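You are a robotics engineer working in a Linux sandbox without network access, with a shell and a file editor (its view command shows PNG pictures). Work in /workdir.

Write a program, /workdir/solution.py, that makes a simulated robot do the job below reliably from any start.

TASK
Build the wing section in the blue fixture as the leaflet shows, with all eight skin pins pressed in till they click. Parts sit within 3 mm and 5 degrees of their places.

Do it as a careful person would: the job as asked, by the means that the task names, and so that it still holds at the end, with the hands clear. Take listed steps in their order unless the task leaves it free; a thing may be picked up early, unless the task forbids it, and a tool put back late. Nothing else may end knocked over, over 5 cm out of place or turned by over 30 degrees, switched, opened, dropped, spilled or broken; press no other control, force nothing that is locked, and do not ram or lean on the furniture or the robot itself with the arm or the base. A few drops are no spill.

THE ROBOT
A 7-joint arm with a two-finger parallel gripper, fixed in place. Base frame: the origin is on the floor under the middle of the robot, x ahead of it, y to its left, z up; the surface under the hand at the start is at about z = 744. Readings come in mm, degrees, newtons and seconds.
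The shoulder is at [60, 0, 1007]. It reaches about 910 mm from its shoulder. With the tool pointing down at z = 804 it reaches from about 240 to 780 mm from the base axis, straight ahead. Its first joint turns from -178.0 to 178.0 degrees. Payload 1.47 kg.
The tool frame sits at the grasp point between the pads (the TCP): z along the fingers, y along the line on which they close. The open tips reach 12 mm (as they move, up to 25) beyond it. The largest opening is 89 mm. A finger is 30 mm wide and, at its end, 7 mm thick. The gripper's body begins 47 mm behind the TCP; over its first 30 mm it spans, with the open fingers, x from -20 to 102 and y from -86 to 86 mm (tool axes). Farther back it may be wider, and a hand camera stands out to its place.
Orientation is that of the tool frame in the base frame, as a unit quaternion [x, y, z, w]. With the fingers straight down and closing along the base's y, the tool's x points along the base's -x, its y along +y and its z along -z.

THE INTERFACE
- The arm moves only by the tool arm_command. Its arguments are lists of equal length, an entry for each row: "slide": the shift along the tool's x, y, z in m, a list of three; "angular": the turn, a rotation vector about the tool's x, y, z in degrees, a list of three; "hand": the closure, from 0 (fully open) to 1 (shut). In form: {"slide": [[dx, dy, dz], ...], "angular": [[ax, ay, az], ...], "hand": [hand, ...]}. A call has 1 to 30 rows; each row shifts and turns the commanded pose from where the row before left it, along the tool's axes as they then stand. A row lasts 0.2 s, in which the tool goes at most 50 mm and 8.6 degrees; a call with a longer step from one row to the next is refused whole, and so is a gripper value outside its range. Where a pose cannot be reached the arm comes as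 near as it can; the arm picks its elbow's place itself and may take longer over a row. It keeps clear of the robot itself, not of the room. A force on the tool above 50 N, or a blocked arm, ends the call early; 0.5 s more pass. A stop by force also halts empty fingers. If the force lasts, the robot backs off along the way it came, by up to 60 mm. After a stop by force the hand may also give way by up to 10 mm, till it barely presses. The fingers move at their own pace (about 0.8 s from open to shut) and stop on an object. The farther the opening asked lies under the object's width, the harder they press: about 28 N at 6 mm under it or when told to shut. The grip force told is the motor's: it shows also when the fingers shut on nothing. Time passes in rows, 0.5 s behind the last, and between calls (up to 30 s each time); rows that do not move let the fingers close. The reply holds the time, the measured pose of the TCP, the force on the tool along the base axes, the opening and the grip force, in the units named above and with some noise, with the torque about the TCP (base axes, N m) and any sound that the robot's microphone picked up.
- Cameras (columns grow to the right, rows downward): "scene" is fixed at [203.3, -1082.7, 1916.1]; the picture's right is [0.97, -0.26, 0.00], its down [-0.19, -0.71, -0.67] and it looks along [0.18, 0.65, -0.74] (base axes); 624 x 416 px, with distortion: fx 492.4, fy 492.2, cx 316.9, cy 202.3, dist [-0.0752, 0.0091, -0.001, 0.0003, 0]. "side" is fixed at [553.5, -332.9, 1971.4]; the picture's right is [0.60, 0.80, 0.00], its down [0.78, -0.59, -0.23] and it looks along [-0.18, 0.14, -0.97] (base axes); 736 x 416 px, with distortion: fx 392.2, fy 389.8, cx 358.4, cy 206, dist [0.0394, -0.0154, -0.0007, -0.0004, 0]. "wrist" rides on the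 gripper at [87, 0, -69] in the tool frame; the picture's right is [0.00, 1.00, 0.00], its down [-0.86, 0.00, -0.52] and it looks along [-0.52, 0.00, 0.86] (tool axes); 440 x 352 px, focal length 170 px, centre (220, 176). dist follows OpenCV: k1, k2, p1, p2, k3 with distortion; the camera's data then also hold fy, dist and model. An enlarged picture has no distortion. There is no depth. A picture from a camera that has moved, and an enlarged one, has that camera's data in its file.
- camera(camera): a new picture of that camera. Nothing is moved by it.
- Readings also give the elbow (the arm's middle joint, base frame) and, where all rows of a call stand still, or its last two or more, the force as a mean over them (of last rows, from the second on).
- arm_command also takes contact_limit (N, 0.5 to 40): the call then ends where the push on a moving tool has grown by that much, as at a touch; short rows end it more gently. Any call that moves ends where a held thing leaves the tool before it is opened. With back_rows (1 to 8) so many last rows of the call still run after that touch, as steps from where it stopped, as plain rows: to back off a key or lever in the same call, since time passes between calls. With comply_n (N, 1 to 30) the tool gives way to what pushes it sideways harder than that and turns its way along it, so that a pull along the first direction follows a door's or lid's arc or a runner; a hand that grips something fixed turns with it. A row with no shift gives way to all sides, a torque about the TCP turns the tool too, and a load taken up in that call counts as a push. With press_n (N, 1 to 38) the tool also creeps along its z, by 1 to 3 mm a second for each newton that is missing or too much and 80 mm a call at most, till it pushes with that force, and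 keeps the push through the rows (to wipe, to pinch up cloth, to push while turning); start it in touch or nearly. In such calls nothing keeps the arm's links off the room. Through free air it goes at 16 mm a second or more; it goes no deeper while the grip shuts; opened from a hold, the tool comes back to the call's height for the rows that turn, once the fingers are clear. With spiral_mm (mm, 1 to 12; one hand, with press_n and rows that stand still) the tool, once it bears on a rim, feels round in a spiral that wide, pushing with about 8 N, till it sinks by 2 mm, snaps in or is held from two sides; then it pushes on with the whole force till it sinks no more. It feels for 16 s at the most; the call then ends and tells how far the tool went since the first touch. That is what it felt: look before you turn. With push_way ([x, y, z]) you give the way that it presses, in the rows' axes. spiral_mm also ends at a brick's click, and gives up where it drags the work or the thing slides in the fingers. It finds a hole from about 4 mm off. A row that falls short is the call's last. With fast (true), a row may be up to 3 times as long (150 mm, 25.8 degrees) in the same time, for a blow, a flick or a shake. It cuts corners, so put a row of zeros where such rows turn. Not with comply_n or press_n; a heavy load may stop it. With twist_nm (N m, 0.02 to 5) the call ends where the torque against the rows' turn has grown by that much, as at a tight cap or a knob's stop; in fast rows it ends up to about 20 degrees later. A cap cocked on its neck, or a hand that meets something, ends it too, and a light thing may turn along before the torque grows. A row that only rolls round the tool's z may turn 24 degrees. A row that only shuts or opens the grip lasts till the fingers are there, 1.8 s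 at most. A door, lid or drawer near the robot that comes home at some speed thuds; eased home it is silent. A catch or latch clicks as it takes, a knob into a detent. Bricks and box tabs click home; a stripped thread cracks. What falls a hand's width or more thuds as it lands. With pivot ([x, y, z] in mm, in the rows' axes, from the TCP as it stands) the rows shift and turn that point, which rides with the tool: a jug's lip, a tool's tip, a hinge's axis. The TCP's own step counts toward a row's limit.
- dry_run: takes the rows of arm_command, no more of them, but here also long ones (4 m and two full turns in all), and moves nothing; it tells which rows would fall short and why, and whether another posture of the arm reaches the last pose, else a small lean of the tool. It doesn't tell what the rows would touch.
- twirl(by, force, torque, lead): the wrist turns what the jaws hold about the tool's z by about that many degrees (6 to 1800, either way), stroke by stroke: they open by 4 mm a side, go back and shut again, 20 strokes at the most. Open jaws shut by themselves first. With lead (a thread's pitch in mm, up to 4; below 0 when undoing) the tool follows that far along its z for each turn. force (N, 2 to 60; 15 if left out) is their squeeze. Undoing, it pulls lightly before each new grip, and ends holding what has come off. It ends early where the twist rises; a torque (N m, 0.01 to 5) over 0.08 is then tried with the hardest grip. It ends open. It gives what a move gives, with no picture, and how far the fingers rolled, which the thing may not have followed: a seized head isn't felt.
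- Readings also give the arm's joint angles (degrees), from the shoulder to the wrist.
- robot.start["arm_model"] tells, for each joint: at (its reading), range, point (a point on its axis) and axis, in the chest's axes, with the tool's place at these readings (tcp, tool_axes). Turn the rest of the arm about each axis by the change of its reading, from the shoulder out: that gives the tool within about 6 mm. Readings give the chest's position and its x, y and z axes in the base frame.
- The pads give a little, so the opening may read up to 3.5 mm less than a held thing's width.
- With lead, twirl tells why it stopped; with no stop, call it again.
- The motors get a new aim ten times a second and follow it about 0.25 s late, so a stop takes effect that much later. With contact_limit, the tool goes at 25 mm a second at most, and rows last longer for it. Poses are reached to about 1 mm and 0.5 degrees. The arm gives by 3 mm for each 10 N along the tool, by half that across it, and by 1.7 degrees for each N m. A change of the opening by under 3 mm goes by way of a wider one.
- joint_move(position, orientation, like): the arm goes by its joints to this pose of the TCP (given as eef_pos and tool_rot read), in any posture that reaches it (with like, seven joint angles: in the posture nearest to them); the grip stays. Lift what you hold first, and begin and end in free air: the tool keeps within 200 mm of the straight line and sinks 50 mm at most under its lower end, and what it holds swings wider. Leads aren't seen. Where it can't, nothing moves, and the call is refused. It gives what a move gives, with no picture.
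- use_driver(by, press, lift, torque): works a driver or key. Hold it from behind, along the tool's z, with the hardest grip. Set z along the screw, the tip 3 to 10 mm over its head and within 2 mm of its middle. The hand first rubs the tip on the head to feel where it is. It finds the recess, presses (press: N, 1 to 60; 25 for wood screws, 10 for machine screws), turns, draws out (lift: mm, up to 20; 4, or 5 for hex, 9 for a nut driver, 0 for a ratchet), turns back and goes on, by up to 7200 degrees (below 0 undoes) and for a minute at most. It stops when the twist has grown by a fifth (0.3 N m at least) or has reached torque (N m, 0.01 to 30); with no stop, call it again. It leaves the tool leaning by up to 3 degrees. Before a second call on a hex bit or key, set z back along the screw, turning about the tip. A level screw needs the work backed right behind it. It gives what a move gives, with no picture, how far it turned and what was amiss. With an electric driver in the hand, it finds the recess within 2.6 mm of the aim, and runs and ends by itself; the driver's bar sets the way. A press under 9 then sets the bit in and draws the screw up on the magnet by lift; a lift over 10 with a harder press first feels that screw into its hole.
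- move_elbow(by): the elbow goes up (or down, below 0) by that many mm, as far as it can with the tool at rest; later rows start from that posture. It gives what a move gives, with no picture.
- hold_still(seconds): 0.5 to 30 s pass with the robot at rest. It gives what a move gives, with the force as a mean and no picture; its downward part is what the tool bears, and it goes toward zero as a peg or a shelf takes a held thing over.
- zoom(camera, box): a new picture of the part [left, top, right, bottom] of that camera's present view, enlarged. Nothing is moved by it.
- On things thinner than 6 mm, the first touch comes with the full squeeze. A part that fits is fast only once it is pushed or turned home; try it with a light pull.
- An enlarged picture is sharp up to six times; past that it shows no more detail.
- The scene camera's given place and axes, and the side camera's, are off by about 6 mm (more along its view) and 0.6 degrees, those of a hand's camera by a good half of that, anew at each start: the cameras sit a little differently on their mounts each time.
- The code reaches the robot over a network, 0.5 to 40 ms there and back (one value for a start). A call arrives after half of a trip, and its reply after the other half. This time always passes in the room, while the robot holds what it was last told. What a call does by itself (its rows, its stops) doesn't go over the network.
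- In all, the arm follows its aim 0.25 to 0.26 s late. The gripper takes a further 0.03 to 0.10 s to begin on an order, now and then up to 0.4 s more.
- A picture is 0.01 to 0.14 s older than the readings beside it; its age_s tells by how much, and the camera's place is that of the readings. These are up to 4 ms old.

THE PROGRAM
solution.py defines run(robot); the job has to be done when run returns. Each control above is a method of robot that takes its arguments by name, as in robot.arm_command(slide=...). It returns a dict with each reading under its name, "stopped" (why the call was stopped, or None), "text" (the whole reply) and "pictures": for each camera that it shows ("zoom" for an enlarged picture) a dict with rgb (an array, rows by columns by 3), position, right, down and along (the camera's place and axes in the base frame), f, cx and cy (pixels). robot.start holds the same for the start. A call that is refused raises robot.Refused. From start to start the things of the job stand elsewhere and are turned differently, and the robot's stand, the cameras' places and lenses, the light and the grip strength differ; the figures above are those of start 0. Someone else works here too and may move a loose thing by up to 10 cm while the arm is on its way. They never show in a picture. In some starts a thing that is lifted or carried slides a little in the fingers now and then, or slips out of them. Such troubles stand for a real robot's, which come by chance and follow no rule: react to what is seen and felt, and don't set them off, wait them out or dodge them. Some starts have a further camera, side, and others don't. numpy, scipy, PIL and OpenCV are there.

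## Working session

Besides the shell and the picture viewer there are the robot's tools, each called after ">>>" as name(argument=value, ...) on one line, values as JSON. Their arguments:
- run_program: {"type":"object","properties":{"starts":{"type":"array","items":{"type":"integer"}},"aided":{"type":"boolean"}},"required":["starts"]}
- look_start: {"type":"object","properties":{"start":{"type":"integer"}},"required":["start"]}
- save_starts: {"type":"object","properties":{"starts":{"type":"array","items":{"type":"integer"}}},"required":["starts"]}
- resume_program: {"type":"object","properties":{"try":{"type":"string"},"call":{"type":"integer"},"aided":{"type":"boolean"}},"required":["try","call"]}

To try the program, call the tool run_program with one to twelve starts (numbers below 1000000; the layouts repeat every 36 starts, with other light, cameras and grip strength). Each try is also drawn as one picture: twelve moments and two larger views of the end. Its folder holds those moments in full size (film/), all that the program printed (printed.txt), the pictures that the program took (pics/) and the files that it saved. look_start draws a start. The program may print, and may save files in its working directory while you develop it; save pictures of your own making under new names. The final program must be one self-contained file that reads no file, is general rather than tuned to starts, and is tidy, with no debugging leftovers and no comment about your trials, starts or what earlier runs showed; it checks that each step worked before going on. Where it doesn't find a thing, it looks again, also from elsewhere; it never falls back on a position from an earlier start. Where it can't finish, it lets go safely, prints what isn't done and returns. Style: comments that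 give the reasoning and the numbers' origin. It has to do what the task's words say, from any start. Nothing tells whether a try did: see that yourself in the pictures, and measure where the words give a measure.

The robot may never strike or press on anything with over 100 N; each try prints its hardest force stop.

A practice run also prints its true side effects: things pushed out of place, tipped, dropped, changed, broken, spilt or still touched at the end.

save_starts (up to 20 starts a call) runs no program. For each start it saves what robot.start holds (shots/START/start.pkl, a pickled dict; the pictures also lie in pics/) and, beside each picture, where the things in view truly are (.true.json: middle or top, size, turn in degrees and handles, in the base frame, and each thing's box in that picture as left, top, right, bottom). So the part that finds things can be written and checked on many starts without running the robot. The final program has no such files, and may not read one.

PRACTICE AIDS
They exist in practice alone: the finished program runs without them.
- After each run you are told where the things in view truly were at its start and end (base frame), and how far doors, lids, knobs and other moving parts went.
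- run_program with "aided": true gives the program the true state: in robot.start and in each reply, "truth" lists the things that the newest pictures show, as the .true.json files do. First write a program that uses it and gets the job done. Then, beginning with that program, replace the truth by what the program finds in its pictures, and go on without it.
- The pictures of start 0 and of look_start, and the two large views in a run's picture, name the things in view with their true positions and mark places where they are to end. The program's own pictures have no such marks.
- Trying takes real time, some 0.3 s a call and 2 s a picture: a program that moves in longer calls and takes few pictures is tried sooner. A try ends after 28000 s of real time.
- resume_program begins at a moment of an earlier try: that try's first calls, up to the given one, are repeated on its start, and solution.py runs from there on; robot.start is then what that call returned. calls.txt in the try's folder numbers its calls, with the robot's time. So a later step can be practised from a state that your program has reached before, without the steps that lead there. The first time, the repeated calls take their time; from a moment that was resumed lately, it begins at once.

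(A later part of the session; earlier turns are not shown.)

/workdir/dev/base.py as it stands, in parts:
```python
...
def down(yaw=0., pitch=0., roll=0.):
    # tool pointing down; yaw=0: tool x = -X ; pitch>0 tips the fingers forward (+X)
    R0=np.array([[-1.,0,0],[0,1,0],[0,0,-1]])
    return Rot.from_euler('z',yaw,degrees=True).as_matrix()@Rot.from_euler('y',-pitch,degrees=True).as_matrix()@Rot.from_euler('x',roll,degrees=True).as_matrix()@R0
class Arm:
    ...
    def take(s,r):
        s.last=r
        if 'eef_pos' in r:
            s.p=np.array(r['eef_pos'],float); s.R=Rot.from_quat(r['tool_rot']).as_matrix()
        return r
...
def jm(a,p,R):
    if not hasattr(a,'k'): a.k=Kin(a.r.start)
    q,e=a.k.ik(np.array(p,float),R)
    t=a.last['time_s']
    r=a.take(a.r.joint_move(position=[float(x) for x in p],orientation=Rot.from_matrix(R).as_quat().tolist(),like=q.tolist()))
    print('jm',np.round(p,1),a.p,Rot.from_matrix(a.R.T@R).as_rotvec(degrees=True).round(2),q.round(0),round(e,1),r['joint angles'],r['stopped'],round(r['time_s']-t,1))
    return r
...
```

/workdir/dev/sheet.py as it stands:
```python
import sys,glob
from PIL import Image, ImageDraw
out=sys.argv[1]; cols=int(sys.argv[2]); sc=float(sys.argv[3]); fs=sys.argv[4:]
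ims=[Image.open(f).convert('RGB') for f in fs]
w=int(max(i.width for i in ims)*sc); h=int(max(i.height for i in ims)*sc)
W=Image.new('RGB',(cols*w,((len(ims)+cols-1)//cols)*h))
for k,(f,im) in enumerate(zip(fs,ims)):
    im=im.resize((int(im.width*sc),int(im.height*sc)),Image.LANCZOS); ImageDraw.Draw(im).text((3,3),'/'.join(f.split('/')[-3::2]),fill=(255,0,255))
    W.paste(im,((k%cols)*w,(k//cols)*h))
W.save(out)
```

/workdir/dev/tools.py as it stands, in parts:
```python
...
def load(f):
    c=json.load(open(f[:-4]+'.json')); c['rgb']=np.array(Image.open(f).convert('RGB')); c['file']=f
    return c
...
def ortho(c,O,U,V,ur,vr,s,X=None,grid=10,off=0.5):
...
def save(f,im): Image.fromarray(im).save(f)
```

```bash
cd /workdir; D=$(ls -d runs/*|tail -1); head -c 2500 $D/printed.txt; python3 dev/sheet.py pics/a.png 4 0.75 $(ls $D/pics/*.png | tail -n +4)
```

```text
jm [ 400 -100 1000] [ 400.4 -100.5  999.6] [-0.11  0.11 -0.34] [-16. -24.   0. 135.  -0.  69. -16.] 0.1 [-15.5, -23.4, -0.8, 134.4, -0.3, 69.2, -15.9] None 3.3
jm [402.   69.1 898. ] [402.6  69.1 897.9] [ 0.07  0.11 -0.09] [  1. -18.   0. 149.  26.  52.  74.] 0.0 [0.3, -17.9, 0.4, 148.7, 26.0, 52.0, 74.1] None 2.5
jm [ 400 -100  950] [ 399.7 -100.1  949.5] [-0.23 -0.11  0.  ] [-16. -21.   0. 141.  -0.  60. -16.] 0.0 [-16.6, -21.3, 0.1, 141.1, 0.4, 60.2, -16.8] None 2.8
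jm [ 400 -100  950] [399.8 -99.6 949.4] [0.18 0.14 0.03] [-16. -21.   0. 141.  -0.  60. -92.] 0.0 [-17.0, -21.4, 0.6, 141.2, 0.2, 60.1, -92.5] None 2.2
grip 0.5 44.1 0.0 [-0.1, 0.4, 0.0] [399.8 -99.6 949.4] 12.2
grip 0.75 21.9 0.0 [-0.6, -0.2, -0.7] [399.8 -99.6 949.4] 13.3
grip 0.85 13.1 0.0 [0.7, 0.4, 0.6] [399.8 -99.6 949.4] 14.3
grip 1 0.1 21.2 [0.6, 0.4, 0.3] [399.8 -99.6 949.4] 15.3
jm [ 400 -100  950] [ 399.8 -100.1  949.5] [ 0.13  0.1  -0.14] [-16. -21.   0. 141.  -0.  60.  -2.] 0.0 [-15.8, -21.2, -0.5, 140.9, -0.3, 60.3, -2.0] None 2.7
grip 0.78 20.1 0.1 [-0.8, 0.0, 0.3] [ 399.9 -100.   949.5] 19.0
jm [402 102 860] [401.6 102.2 859.4] [0.34 0.23 0.23] [ 17. -12.   0. 149.  -0.  43.  17.] 0.0 [16.3, -11.8, 0.5, 148.8, -0.2, 43.3, 16.7] None 1.3
go [402. 102. 800.] -> [401.4 101.  800.8] ang err [-0.34 -0.34  0.  ] None [1.1, 1.1, 0.8] [16.0, -3.0, 0.4, 152.4, 0.5, 30.2, 15.9] []
go [402. 102. 795.] -> [402.6 102.5 796. ] ang err [0.   0.23 0.  ] None [0.3, -0.6, 0.1] [16.1, -1.6, 0.5, 151.6, 0.2, 30.2, 16.5] []
grip 1 6.0 28.0 [-1.0, -0.2, 0.4] [402.5 102.4 796. ] 23.7
go [402. 102. 900.] -> [401.8 102.4 899.7] ang err [-0.11  0.    0.  ] None [0.6, 0.0, -0.7] [15.8, -16.7, 0.8, 145.9, 0.4, 50.8, 16.4] []
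time_s: 25.7
eef_pos: [401.8, 102.4, 899.7]
tool_rot: [1.0, 0.0, 0.0, -0.001]
contact_force: [0.6, 0.0, -0.7]
wrist_torque: [-0.01, 0.01, 0.0]
finger_gap: 6.0
gripper_force: 28.0
joint angles: [15.8, -16.7, 0.8, 145.9, 0.4, 50.8, 16.4]
elbow: [25.1, -10.2, 1305.5]
joints allow a turn about the tool's z of: [210.0, -200.0]
chest position: [-0.0, -0.1, 1007.0]
chest axes: [[1.0, 0.0, 0.0], [0.0, 1.0, 0.0], [0.0, 0.0, 1.0]]
go [402. -95. 860.] -> [401.9 -94.9 859.9] ang err [ 0.23 -0.   -0.46] None [-0.6, 0.5, -2.0] [2.2, -13.0, -17.8, 149.4, -6.2, 43.1, -10.2] []
[{'name': 'wing rib', 'centre': [402.0, 238.0, 773.0], 'size': [6.0, 231.0, 50.0], 'yaw': -90.0, 'tilt': 0, 'foot_top_z': [748.0, 798.0]}, {'name': 'wing rib', 'centre': [402.0, 204.0, 773.0], 'size': [6.0, 231.0, 50.0], 'yaw
```

View /workdir/pics/a.png

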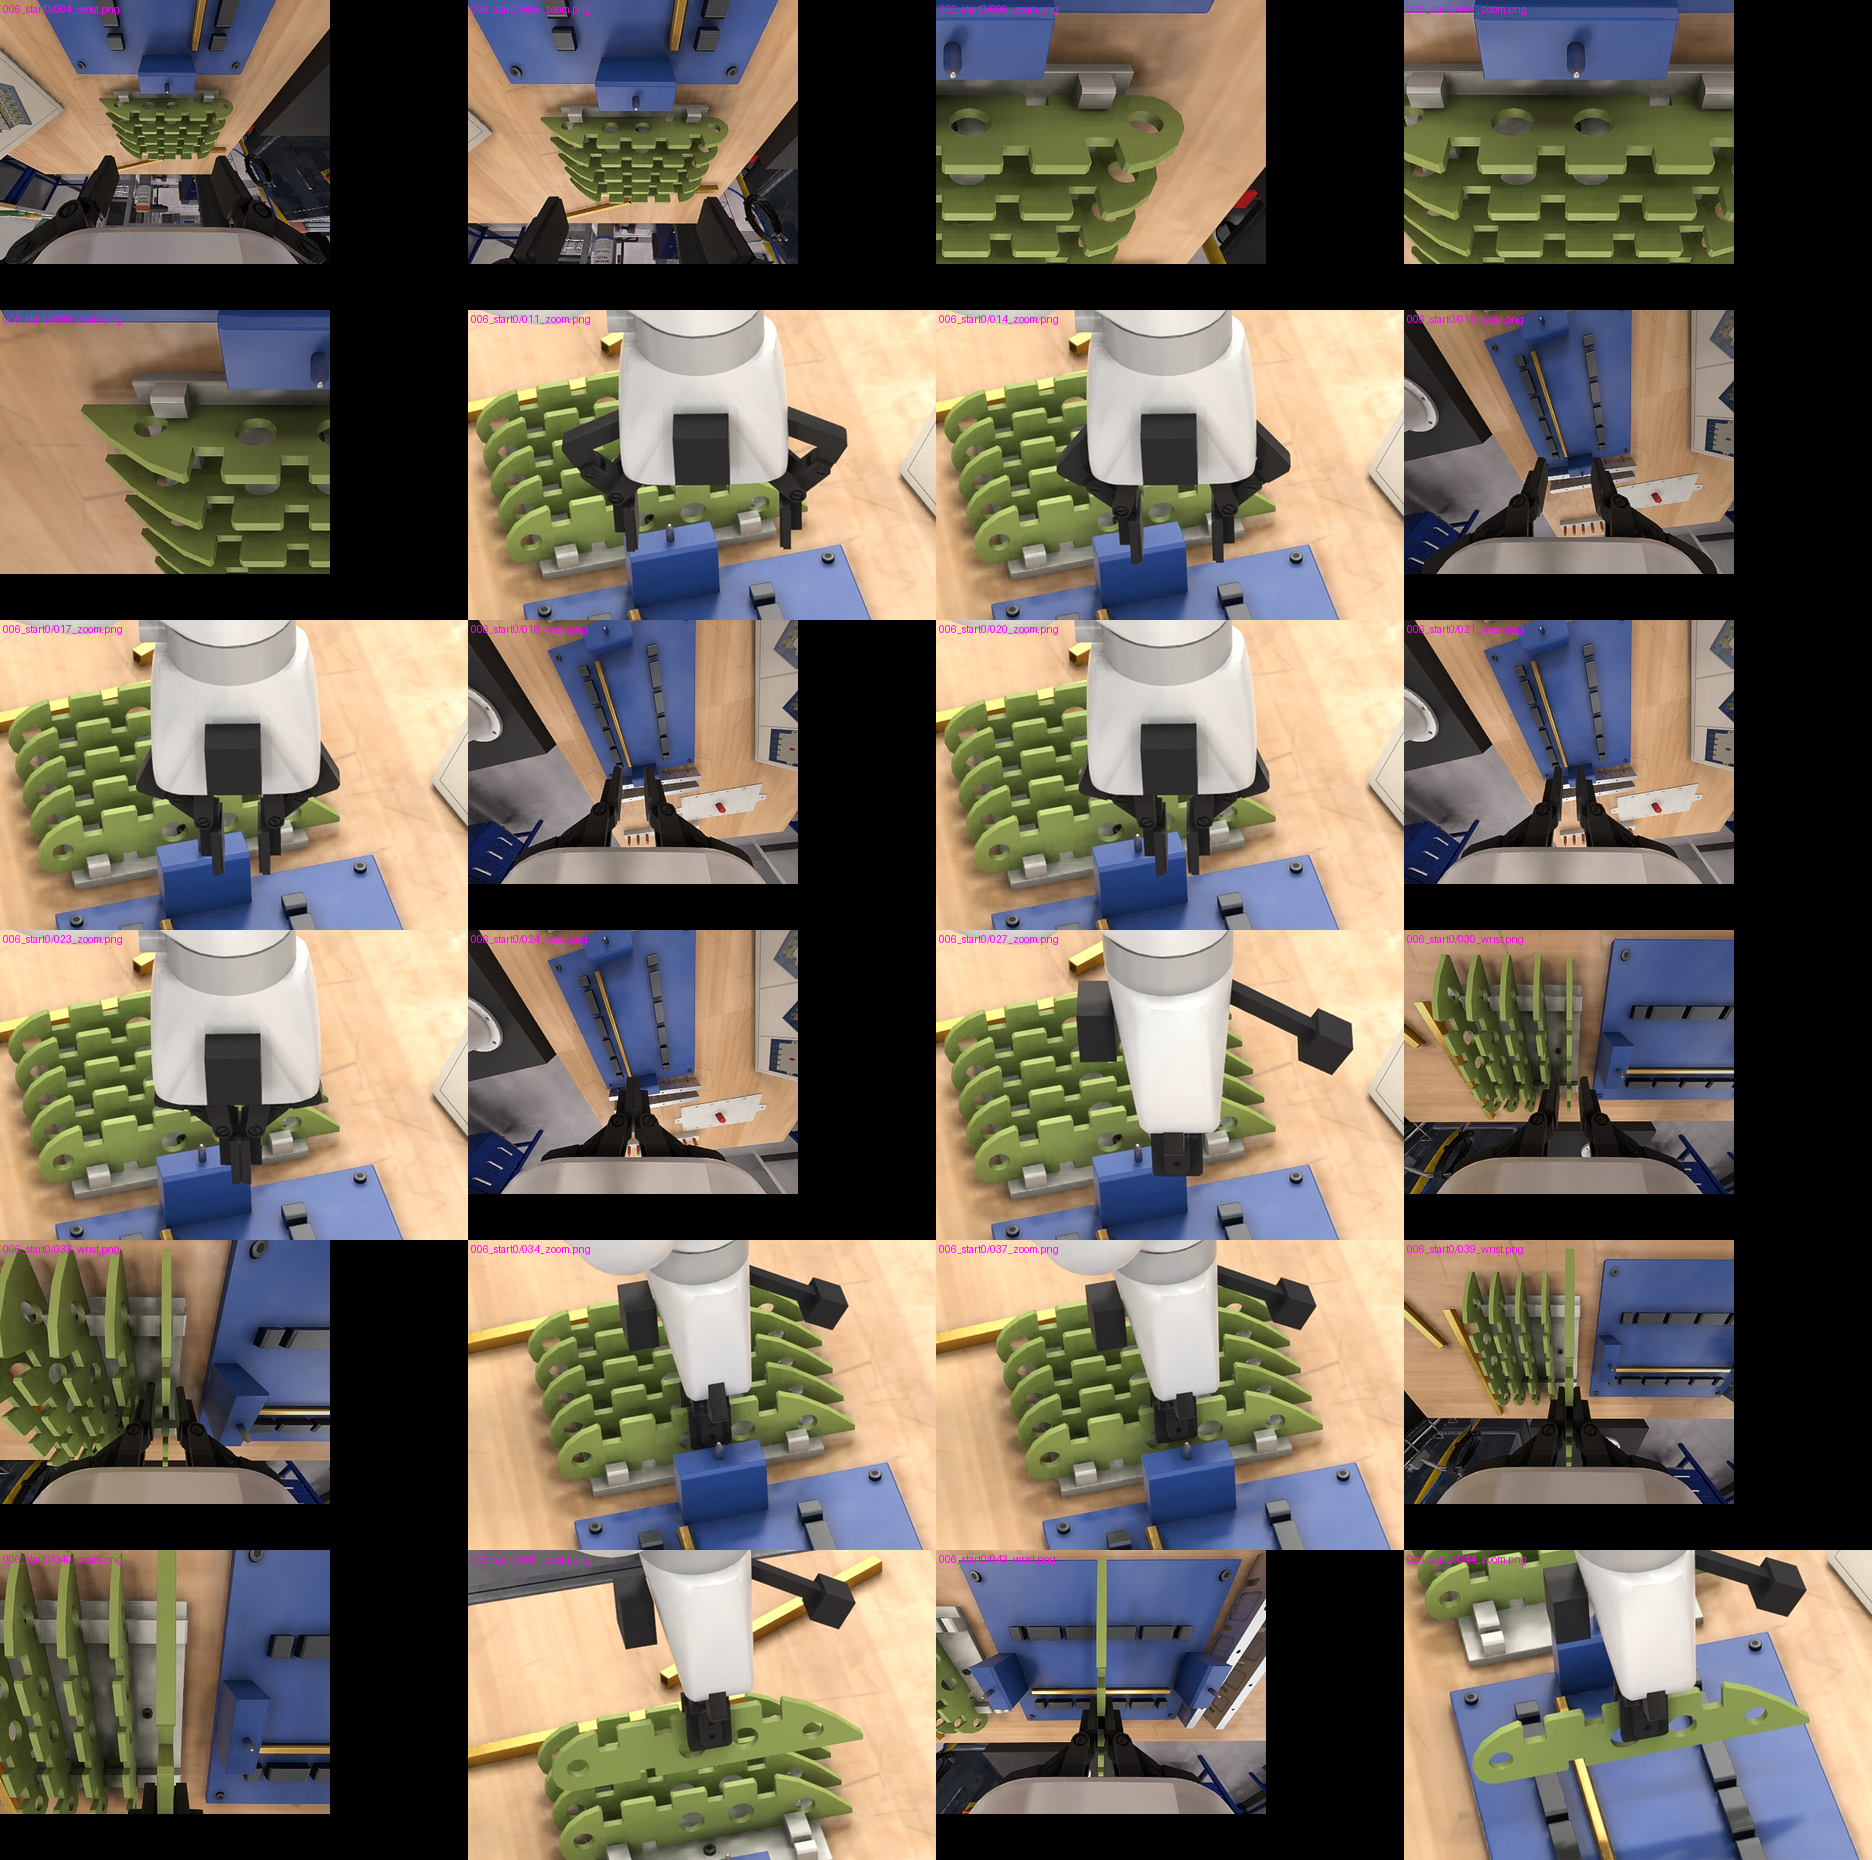

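```bash
cd /workdir/dev; cat > m2.py <<'EOF'
from tools import *
X=np.array([-0.278,-0.547,-4.633,-0.058,0.026,-0.171])
D='../runs/006_start0/pics/'
ims=[]
for n in ('006','007','008'):
    ims.append(ortho(load(D+n+'_zoom.png'),[402,99,748],[1,0,0],[0,0,-1],(-125,125),(-58,12),7,X,grid=5))
save('../pics/a.png',np.vstack(ims))
EOF
python3 m2.py
```

```text
(no output)
```

View /workdir/pics/a.png

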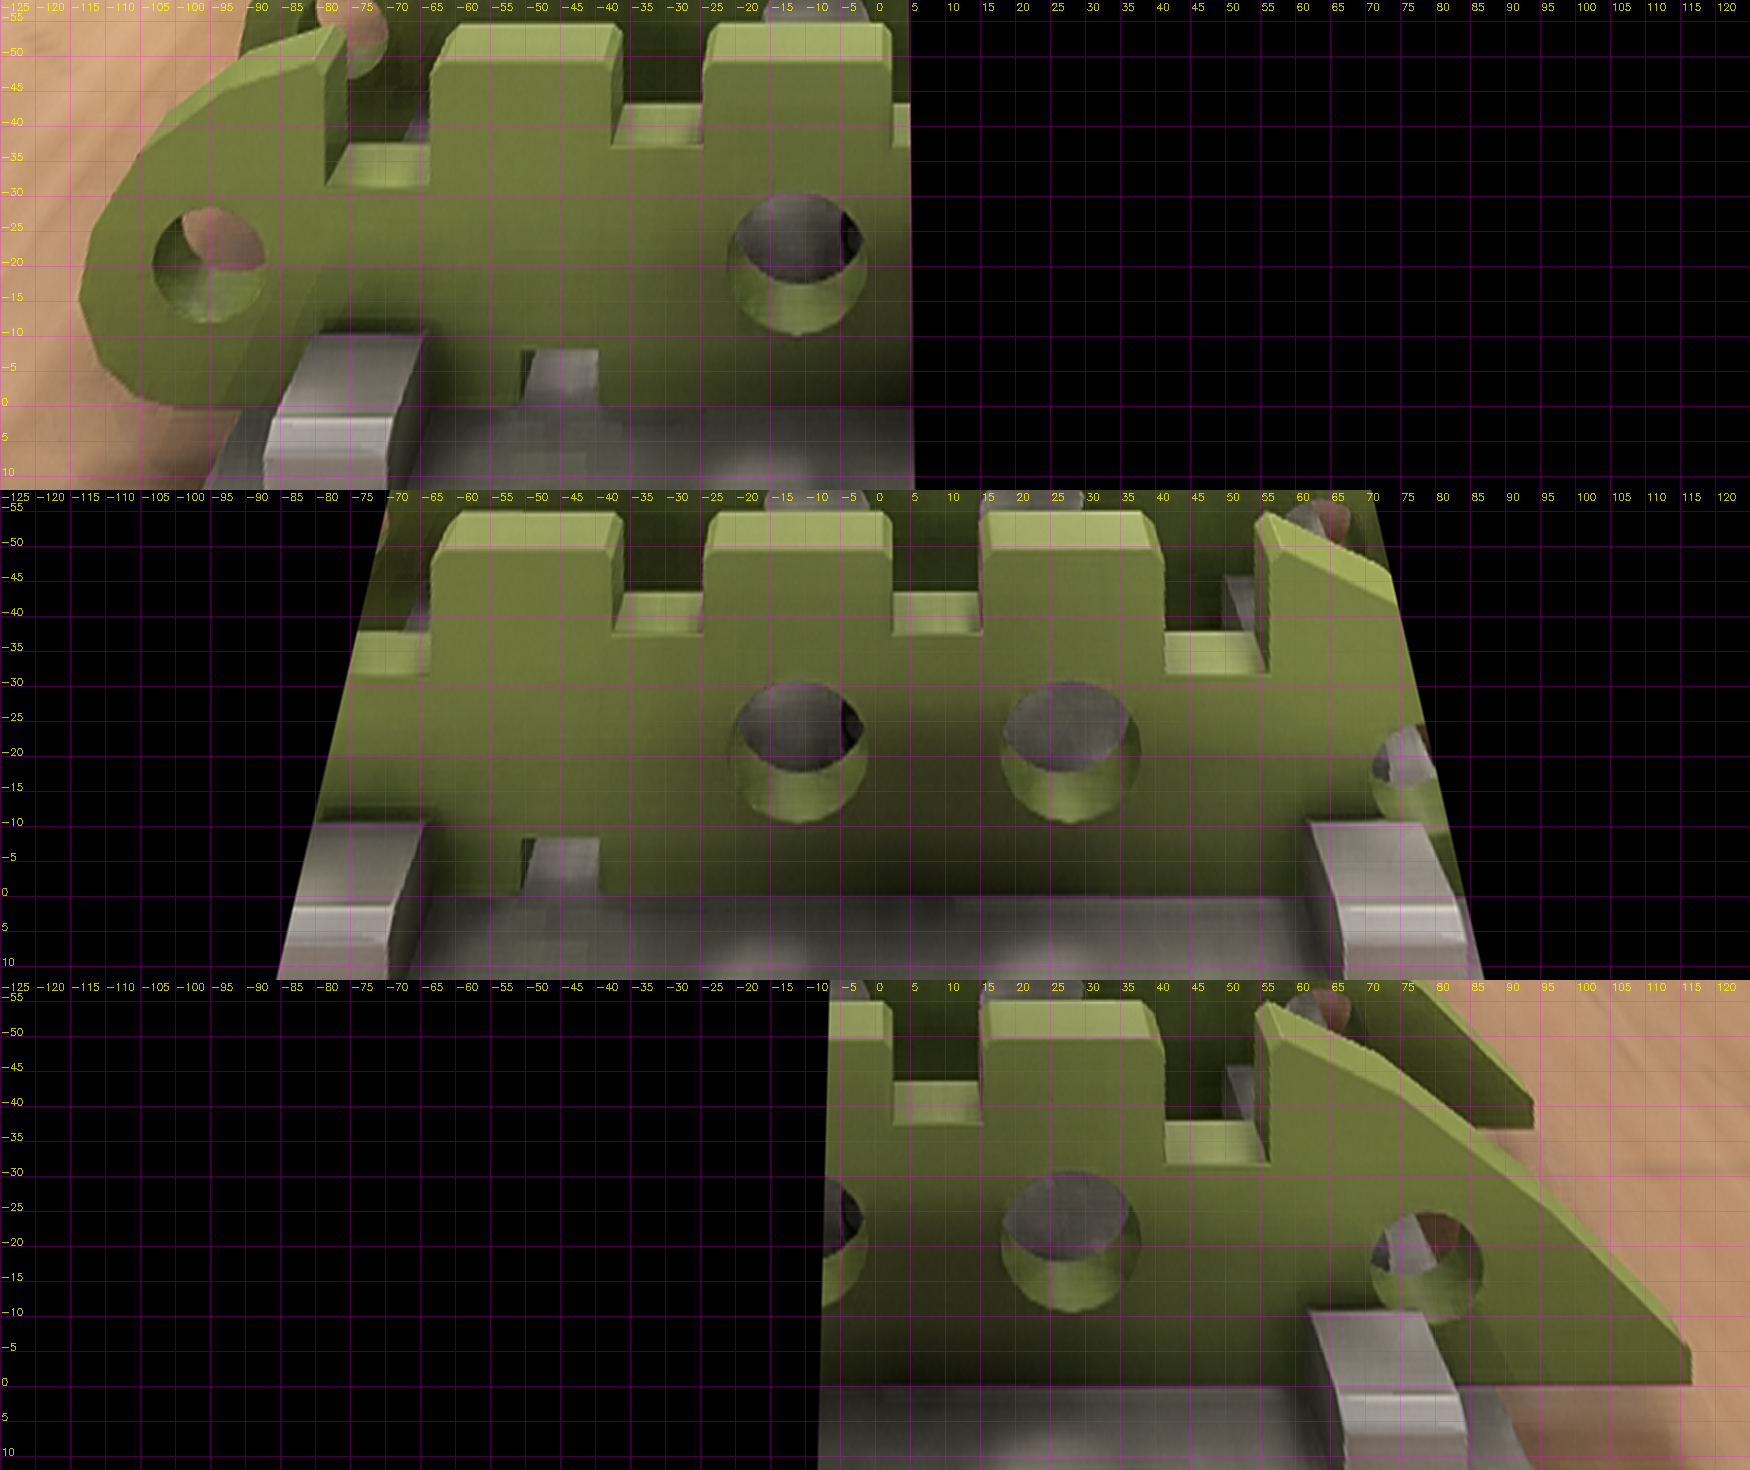

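```bash
cd /workdir/dev; cat > m3.py <<'EOF'
from tools import *
X=np.array([-0.278,-0.547,-4.633,-0.058,0.026,-0.171])
D='../runs/005_start0/pics/'
L=lambda n:load(D+n+'_zoom.png')
s=5.5
ims=[ortho(L('043'),[413,-307,740],[1,0,0],[0,0,-1],(-155,155),(-45,5),s,X,grid=10),
ortho(L('038'),[413,-314,776],[1,0,0],[0,1,0],(-155,155),(-15,15),s,X,grid=10),
ortho(L('048'),[615,-452,742],[1,0,0],[0,1,0],(-155,155),(-75,75),s,X,grid=10)]
a=ortho(L('059'),[400,-552,740],[1,0,0],[0,0,-1],(-40,40),(-65,5),s*1.8,X,grid=5)
b=ortho(L('044'),[401.5,-233,752],[1,0,0],[0,0,-1],(-40,40),(-70,0),s*1.8,X,grid=5)
c=np.hstack([a,b]); c=np.pad(c,((0,0),(0,ims[0].shape[1]-c.shape[1]),(0,0)))
save('../pics/a.png',np.vstack(ims+[c]))
EOF
python3 m3.py
```

```text
(no output)
```

View /workdir/pics/a.png

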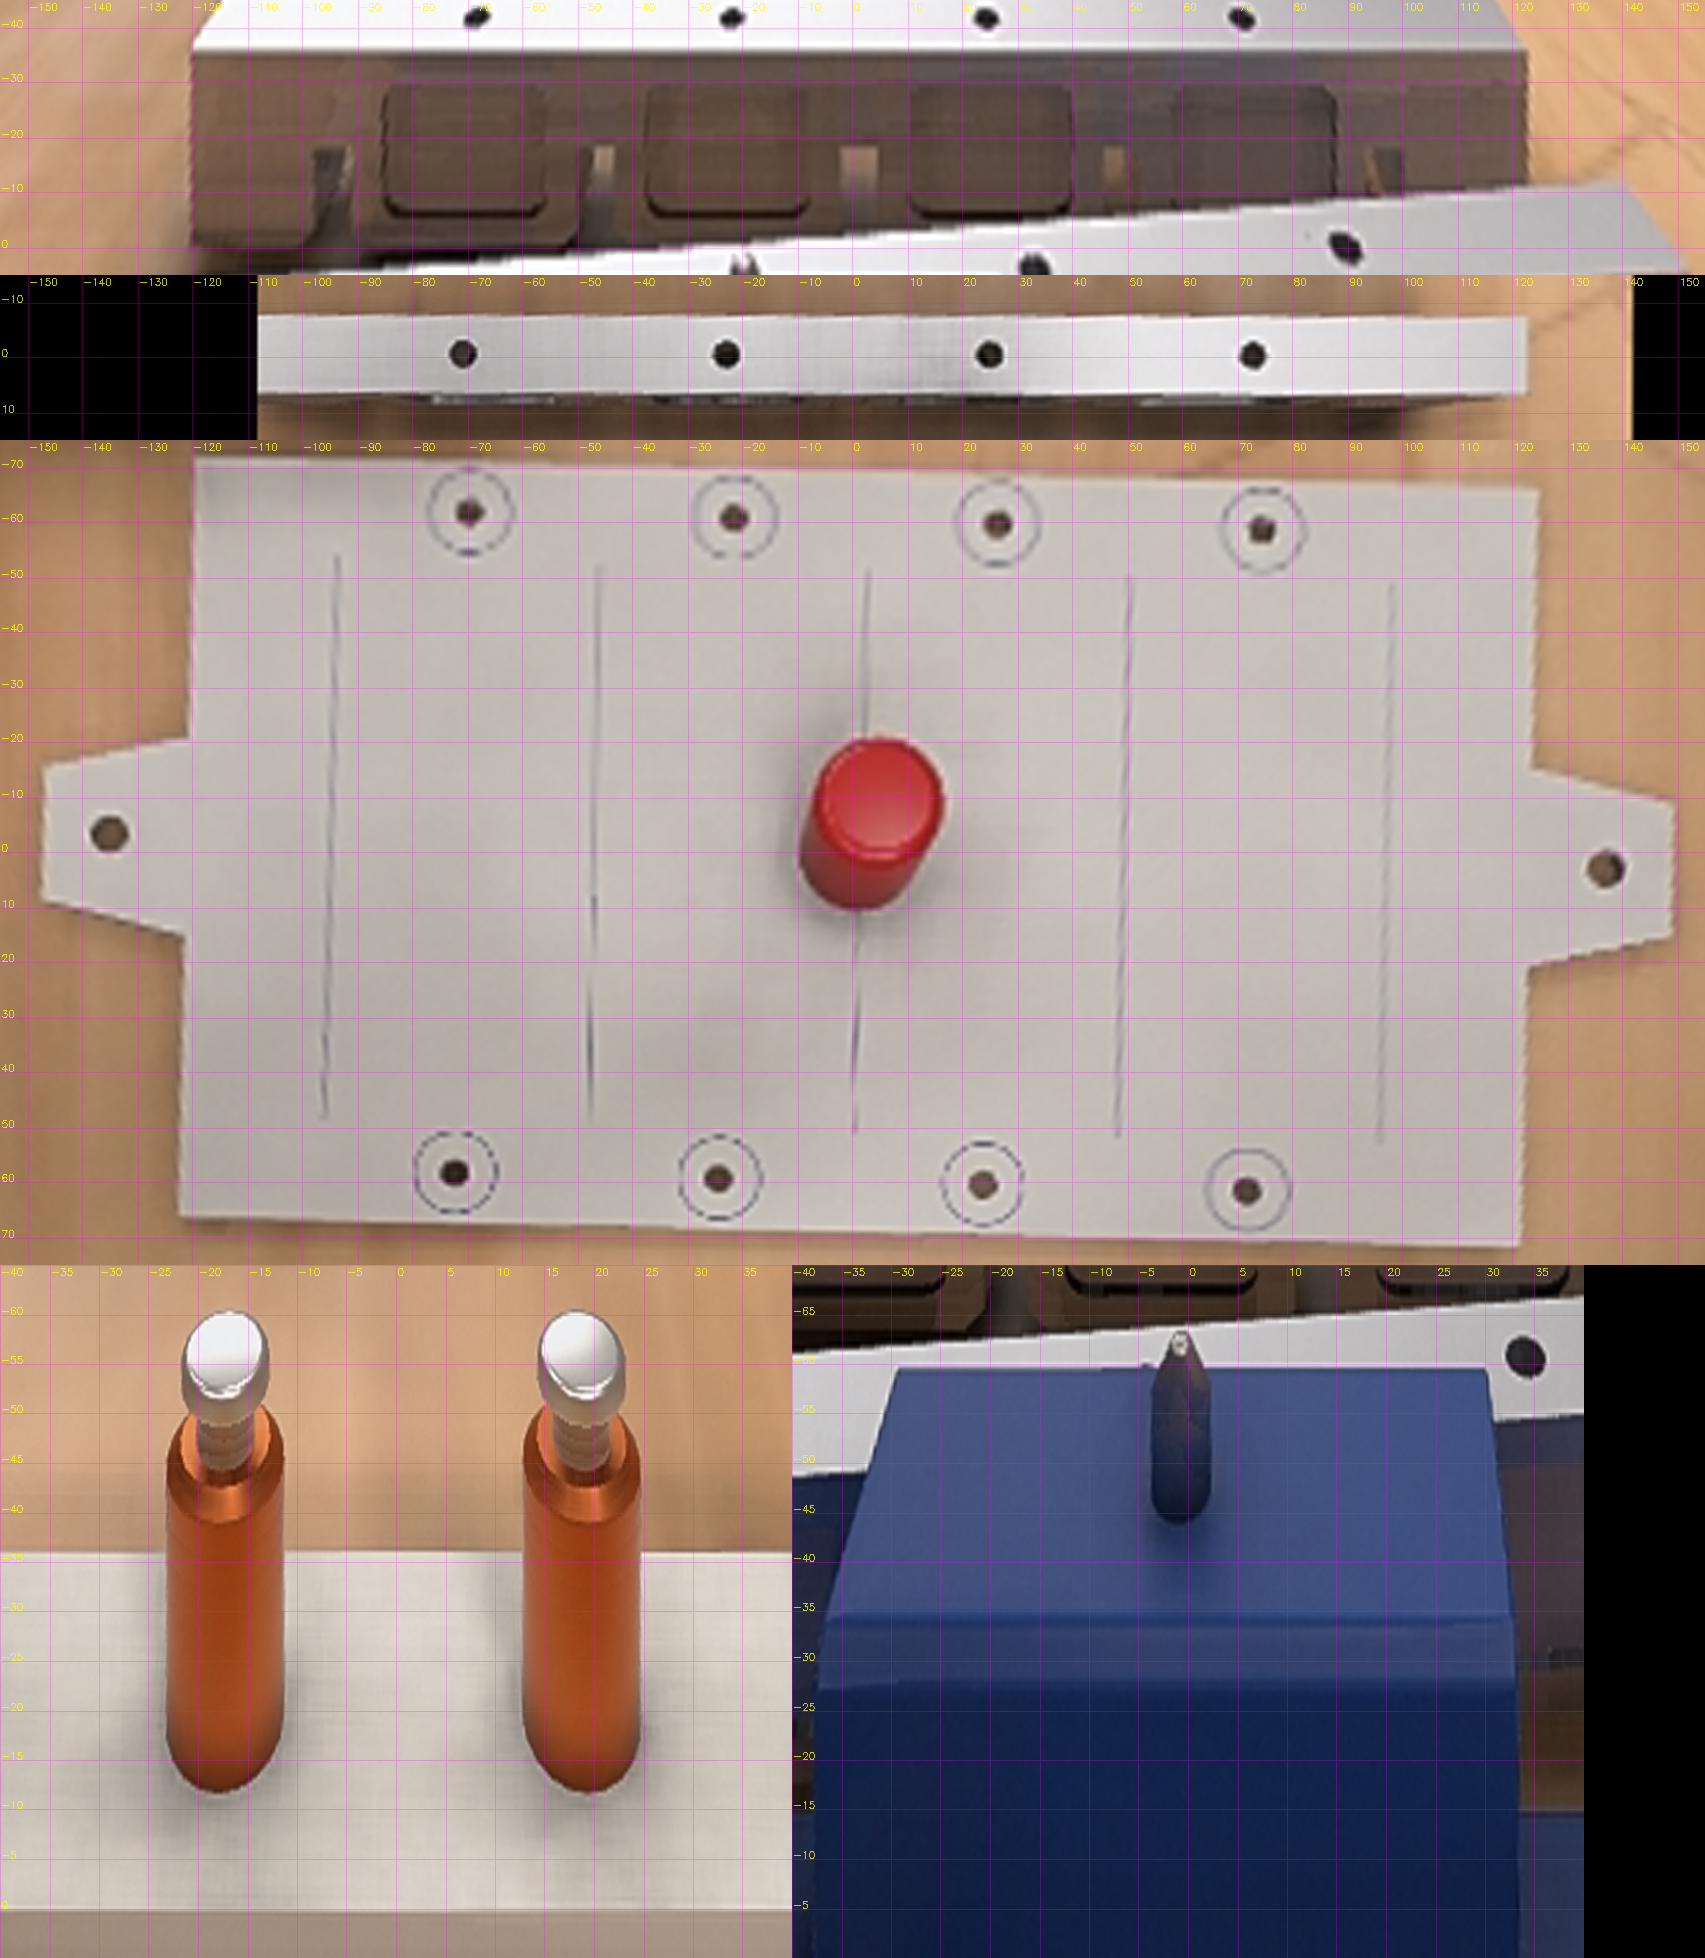

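```bash
cd /workdir; cat dev/base.py > solution.py; cat >> solution.py <<'EOF'
def run(robot):
    a=Arm(robot)
    def st(tag):
        print(tag,a.p,Rot.from_matrix(down(180).T@a.R).as_rotvec(degrees=True).round(2),a.last['joint angles'],a.last['time_s'],a.last['contact_force'])
    def cmd(d,n=1,an=(0,0,0),**kw):
        d=np.array(d)*[1,-1,-1]/1000/n
        a.take(robot.arm_command(slide=[d.tolist()]*n,angular=[(np.array(an)/n).tolist()]*n,hand=[0]*n,**kw))
    jm(a,[400,-100,950],down(180)); st('jm')
    a.take(robot.hold_still(seconds=1)); st('hold')
    cmd([0,0,0]); st('zero')
    cmd([0,0,-60],3); st('z-60')
    a.take(robot.hold_still(seconds=1)); st('hold')
    cmd([0,0,0]); st('zero')
    for i in range(4): cmd([0.3,0,0]); st('x+.3')
    for i in range(5): cmd([-0.3,0,0]); st('x-.3')
    for i in range(4): cmd([0,0.3,0]); st('y+.3')
    for i in range(5): cmd([0,-0.3,0]); st('y-.3')
    for i in range(4): cmd([0,0,-5],3); st('z-5')
    for i in range(3): cmd([0,0,5],3,contact_limit=5); st('z+5 cl')
    for i in range(3): cmd([0,0,0],1,(0,0,0.2)); st('rz+.2')
    for i in range(3): cmd([0,0,0],1,(0,0,-0.2)); st('rz-.2')
    for i in range(3): cmd([0,0,0],1,(0,0.2,0)); st('ry+.2')
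    for i in range(3): cmd([0,0,0],1,(0,-0.2,0)); st('ry-.2')
    cmd([0,0,-20],20); st('z-20 slow')
    cmd([0,0,20],20); st('z+20 slow')
EOF
```

```text
(no output)
```

>>> run_program(starts=[0])

```text
start 0: the program ran to its end; ended at 48 s after 45 calls; force stops 0; side effects: none; picture: runs/007_start0/film.png
truly, at the start (base frame, mm): wing rib middle [402.0, 238.0, 773.0], turned -90.0 degrees; wing rib middle [402.0, 204.0, 773.0], turned -90.0 degrees; wing rib middle [402.0, 170.0, 773.0], turned -90.0 degrees; wing rib middle [402.0, 136.0, 773.0], turned -90.0 degrees; wing rib middle [402.0, 102.0, 773.0], turned -90.0 degrees; wing spar middle [416.0, -267.0, 758.0], turned -4.0 degrees; stringer middle [349.0, 287.0, 746.0], turned 4.0 degrees; wing spar middle [413.0, -314.0, 758.0], turned 0.0 degrees; stringer middle [516.0, 391.0, 746.0], turned 27.0 degrees; skin panel middle [615.0, -452.0, 754.0], turned 1.0 degrees; skin pin middle [274.0, -552.0, 771.0], turned 0.0 degrees; skin pin middle [310.0, -552.0, 771.0], turned 0.0 degrees; skin pin middle [346.0, -552.0, 771.0], turned 0.0 degrees; skin pin middle [382.0, -552.0, 771.0], turned 0.0 degrees; skin pin middle [418.0, -552.0, 771.0], turned 0.0 degrees; skin pin middle [454.0, -552.0, 771.0], turned 0.0 degrees
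truly, at the end (base frame, mm): wing rib middle [402.0, 238.0, 773.0], turned -90.0 degrees; wing rib middle [402.0, 204.0, 773.0], turned -90.0 degrees; wing rib middle [402.0, 170.0, 773.0], turned -90.0 degrees; wing rib middle [402.0, 136.0, 773.0], turned -90.0 degrees; wing rib middle [402.0, 102.0, 773.0], turned -90.0 degrees; wing spar middle [416.0, -267.0, 758.0], turned -4.0 degrees; stringer middle [349.0, 287.0, 746.0], turned 4.0 degrees; wing spar middle [413.0, -314.0, 758.0], turned 0.0 degrees; stringer middle [516.0, 391.0, 746.0], turned 27.0 degrees; skin panel middle [615.0, -452.0, 754.0], turned 1.0 degrees; skin pin middle [274.0, -552.0, 771.0], turned 0.0 degrees; skin pin middle [310.0, -552.0, 771.0], turned 0.0 degrees; skin pin middle [346.0, -552.0, 771.0], turned 0.0 degrees; skin pin middle [382.0, -552.0, 771.0], turned 0.0 degrees; skin pin middle [418.0, -552.0, 771.0], turned 0.0 degrees; skin pin middle [454.0, -552.0, 771.0], turned 0.0 degrees
1, 0.2, 49.1, -16.8] 22.4 [0.5, -0.6, -0.4]
z-5 [ 400.1 -100.4  885.1] [ 0.23 -0.   -0.23] [-16.4, -15.5, -0.2, 147.5, 0.2, 48.0, -16.9] 23.5 [0.4, -0.7, 0.5]
z-5 [ 399.3 -101.   879.2] [ 0.23 -0.   -0.34] [-16.4, -14.9, -0.3, 148.0, 0.2, 46.9, -17.0] 24.6 [-0.6, -0.1, 0.3]
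z-5 [ 399.  -100.   873.9] [ 0.23 -0.   -0.34] [-16.3, -14.4, -0.2, 148.5, 0.2, 45.9, -16.9] 25.8 [-0.2, 0.3, -0.3]
z-5 [ 400.3 -100.7  869.7] [ 0.23 -0.   -0.34] [-16.3, -13.6, -0.2, 148.6, 0.2, 45.0, -17.0] 26.9 [-0.2, 0.1, 0.2]
z+5 cl [ 399.9 -100.7  875.2] [ 0.23  0.11 -0.23] [-16.3, -14.4, -0.3, 148.3, 0.2, 46.0, -16.9] 28.1 [-0.5, -0.5, 0.0]
z+5 cl [ 400.2 -100.6  879.8] [ 0.23 -0.   -0.23] [-16.3, -14.9, -0.3, 147.9, 0.2, 47.0, -16.9] 29.2 [-0.5, -0.2, -0.3]
z+5 cl [399.4 -99.9 885.3] [ 0.23  0.11 -0.23] [-16.3, -15.7, -0.2, 147.7, 0.2, 48.0, -16.8] 30.3 [-0.1, 0.2, 0.9]
rz+.2 [ 399.2 -100.   885.2] [ 0.23 -0.    0.34] [-16.3, -15.7, -0.2, 147.7, 0.2, 48.0, -16.3] 31.1 [0.6, 0.7, 0.4]
rz+.2 [ 399.3 -100.   885.2] [ 0.23 -0.    0.34] [-16.3, -15.7, -0.2, 147.7, 0.2, 48.0, -16.4] 31.8 [0.2, 0.2, -0.2]
rz+.2 [ 399.3 -100.1  885.2] [ 0.23 -0.    0.8 ] [-16.4, -15.7, -0.1, 147.7, 0.2, 48.0, -15.9] 32.6 [-0.8, 0.4, 0.2]
rz-.2 [ 400.1 -100.   884.9] [ 0.23 -0.    0.23] [-16.3, -15.5, -0.2, 147.5, 0.2, 48.0, -16.4] 33.3 [-0.6, 0.4, 0.2]
rz-.2 [399.7 -99.9 884.9] [ 0.23 -0.    0.34] [-16.3, -15.6, -0.2, 147.6, 0.2, 48.0, -16.3] 34.0 [0.3, -0.4, -1.2]
rz-.2 [399.7 -99.9 884.9] [ 0.23 -0.    0.34] [-16.3, -15.6, -0.2, 147.6, 0.2, 48.0, -16.3] 34.8 [-0.3, 0.1, 0.0]
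ry+.2 [399.7 -99.9 884.9] [ 0.23 -0.    0.34] [-16.3, -15.6, -0.2, 147.6, 0.2, 48.0, -16.3] 35.5 [-0.3, -0.2, -0.6]
ry+.2 [ 399.5 -100.2  884.8] [ 0.    0.46 -0.34] [-16.2, -16.0, -0.3, 148.1, 0.2, 47.4, -16.9] 36.3 [-0.5, 0.4, -0.4]
ry+.2 [ 399.6 -100.3  884.9] [ 0.    0.46 -0.23] [-16.3, -16.0, -0.3, 148.1, 0.2, 47.4, -16.8] 37.0 [-0.4, 0.8, 0.2]
ry-.2 [ 399.6 -100.3  884.9] [ 0.    0.46 -0.23] [-16.2, -16.0, -0.3, 148.1, 0.2, 47.4, -16.8] 37.8 [0.1, -0.6, -0.4]
ry-.2 [ 399.6 -100.3  884.9] [ 0.    0.46 -0.23] [-16.3, -16.0, -0.3, 148.1, 0.2, 47.4, -16.8] 38.5 [-0.5, 0.2, -0.2]
ry-.2 [ 399.8 -100.3  885. ] [ 0.23  0.11 -0.23] [-16.2, -15.6, -0.2, 147.6, 0.1, 48.0, -16.8] 39.2 [0.2, 0.4, 2.0]
z-20 slow [399.3 -99.9 864.8] [ 0.23 -0.   -0.23] [-16.2, -13.2, -0.3, 149.2, 0.2, 44.1, -16.8] 43.8 [-0.6, 0.1, -0.4]
z+20 slow [ 399.7 -100.5  885.3] [ 0.23  0.11 -0.23] [-16.2, -15.6, -0.4, 147.5, 0.1, 48.1, -16.9] 48.3 [0.1, -0.4, -0.2]
```

```bash
cd /workdir; D=$(ls -d runs/*|tail -1); head -n 22 $D/printed.txt
```

```text
jm [ 400 -100  950] [399.9 -99.8 949.7] [-0.23  0.    0.11] [-16. -21.   0. 141.  -0.  60. -16.] 0.0 [-16.6, -21.3, 0.1, 141.0, 0.3, 60.4, -16.8] None 3.3
jm [399.9 -99.8 949.7] [ 0.23 -0.   -0.11] [-16.6, -21.3, 0.1, 141.0, 0.3, 60.4, -16.8] 3.3 [-0.1, -0.2, -0.2]
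hold [400.1 -99.6 950. ] [ 0.23 -0.   -0.23] [-16.6, -21.3, 0.1, 141.0, 0.3, 60.4, -16.8] 4.8 [0.9, -0.4, -0.1]
zero [400.1 -99.6 950. ] [ 0.23 -0.   -0.23] [-16.6, -21.3, 0.1, 141.0, 0.3, 60.4, -16.8] 5.6 [0.1, -0.7, 0.7]
z-60 [ 399.9 -100.6  890.3] [ 0.23 -0.11 -0.34] [-16.4, -16.0, -0.2, 146.9, 0.2, 49.3, -16.9] 6.7 [0.2, -0.3, 0.1]
hold [ 400.  -100.7  890.8] [ 0.11 -0.   -0.23] [-16.4, -16.1, -0.2, 147.0, 0.2, 49.2, -16.9] 8.3 [0.9, -0.4, -0.5]
zero [ 400.  -100.8  890.8] [ 0.11 -0.   -0.23] [-16.4, -16.1, -0.2, 147.0, 0.2, 49.2, -16.9] 9.0 [0.4, 0.0, 0.0]
x+.3 [ 400.  -100.7  890.8] [ 0.11 -0.   -0.23] [-16.4, -16.1, -0.2, 147.0, 0.2, 49.2, -16.9] 9.8 [0.5, -0.8, 0.2]
x+.3 [400.4 -99.7 890.9] [ 0.23 -0.   -0.34] [-16.3, -16.1, -0.1, 147.0, 0.2, 49.2, -16.8] 10.5 [0.2, -0.1, -0.4]
x+.3 [401.3 -99.8 890.7] [ 0.23 -0.   -0.23] [-16.3, -16.0, -0.1, 146.9, 0.2, 49.1, -16.8] 11.2 [0.3, -0.2, 1.1]
x+.3 [400.9 -99.7 890.5] [ 0.23 -0.   -0.23] [-16.3, -16.0, -0.1, 146.9, 0.2, 49.1, -16.8] 12.0 [0.0, 0.3, 0.9]
x-.3 [401.  -99.7 890.5] [ 0.23 -0.   -0.23] [-16.3, -16.0, -0.1, 146.9, 0.2, 49.1, -16.8] 12.7 [0.4, 0.8, -0.3]
x-.3 [401.  -99.7 890.5] [ 0.23 -0.   -0.23] [-16.3, -16.0, -0.1, 146.9, 0.2, 49.1, -16.8] 13.5 [0.5, -0.3, 0.7]
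x-.3 [400.  -99.6 890.4] [ 0.23 -0.   -0.23] [-16.3, -16.2, -0.1, 147.1, 0.2, 49.1, -16.8] 14.2 [-0.7, 0.5, 1.0]
x-.3 [400.  -99.6 890.4] [ 0.23 -0.   -0.23] [-16.3, -16.2, -0.1, 147.1, 0.2, 49.1, -16.8] 14.9 [0.2, 0.1, -0.7]
x-.3 [400.  -99.6 890.4] [ 0.23 -0.   -0.23] [-16.3, -16.2, -0.1, 147.1, 0.2, 49.1, -16.8] 15.7 [-0.4, 0.3, 0.1]
y+.3 [400.  -99.6 890.4] [ 0.23 -0.   -0.23] [-16.3, -16.2, -0.1, 147.1, 0.2, 49.1, -16.8] 16.4 [-0.6, 0.9, 0.8]
y+.3 [400.  -99.6 890.4] [ 0.23 -0.   -0.23] [-16.3, -16.2, -0.1, 147.1, 0.2, 49.1, -16.8] 17.2 [0.1, -0.3, -0.5]
y+.3 [400.  -99.6 890.4] [ 0.23 -0.   -0.23] [-16.3, -16.2, -0.1, 147.1, 0.2, 49.1, -16.8] 17.9 [0.0, 0.2, 0.6]
y+.3 [399.  -99.4 890.7] [ 0.23 -0.   -0.23] [-16.3, -16.4, -0.1, 147.3, 0.2, 49.1, -16.8] 18.6 [0.6, 1.0, 0.3]
y-.3 [399.  -99.4 890.7] [ 0.23 -0.   -0.23] [-16.3, -16.4, -0.1, 147.3, 0.2, 49.1, -16.8] 19.4 [-0.5, -0.2, -0.1]
y-.3 [400.  -99.6 890.3] [ 0.23 -0.   -0.23] [-16.3, -16.2, -0.1, 147.1, 0.2, 49.1, -16.8] 20.1 [0.2, 0.6, 0.1]
```

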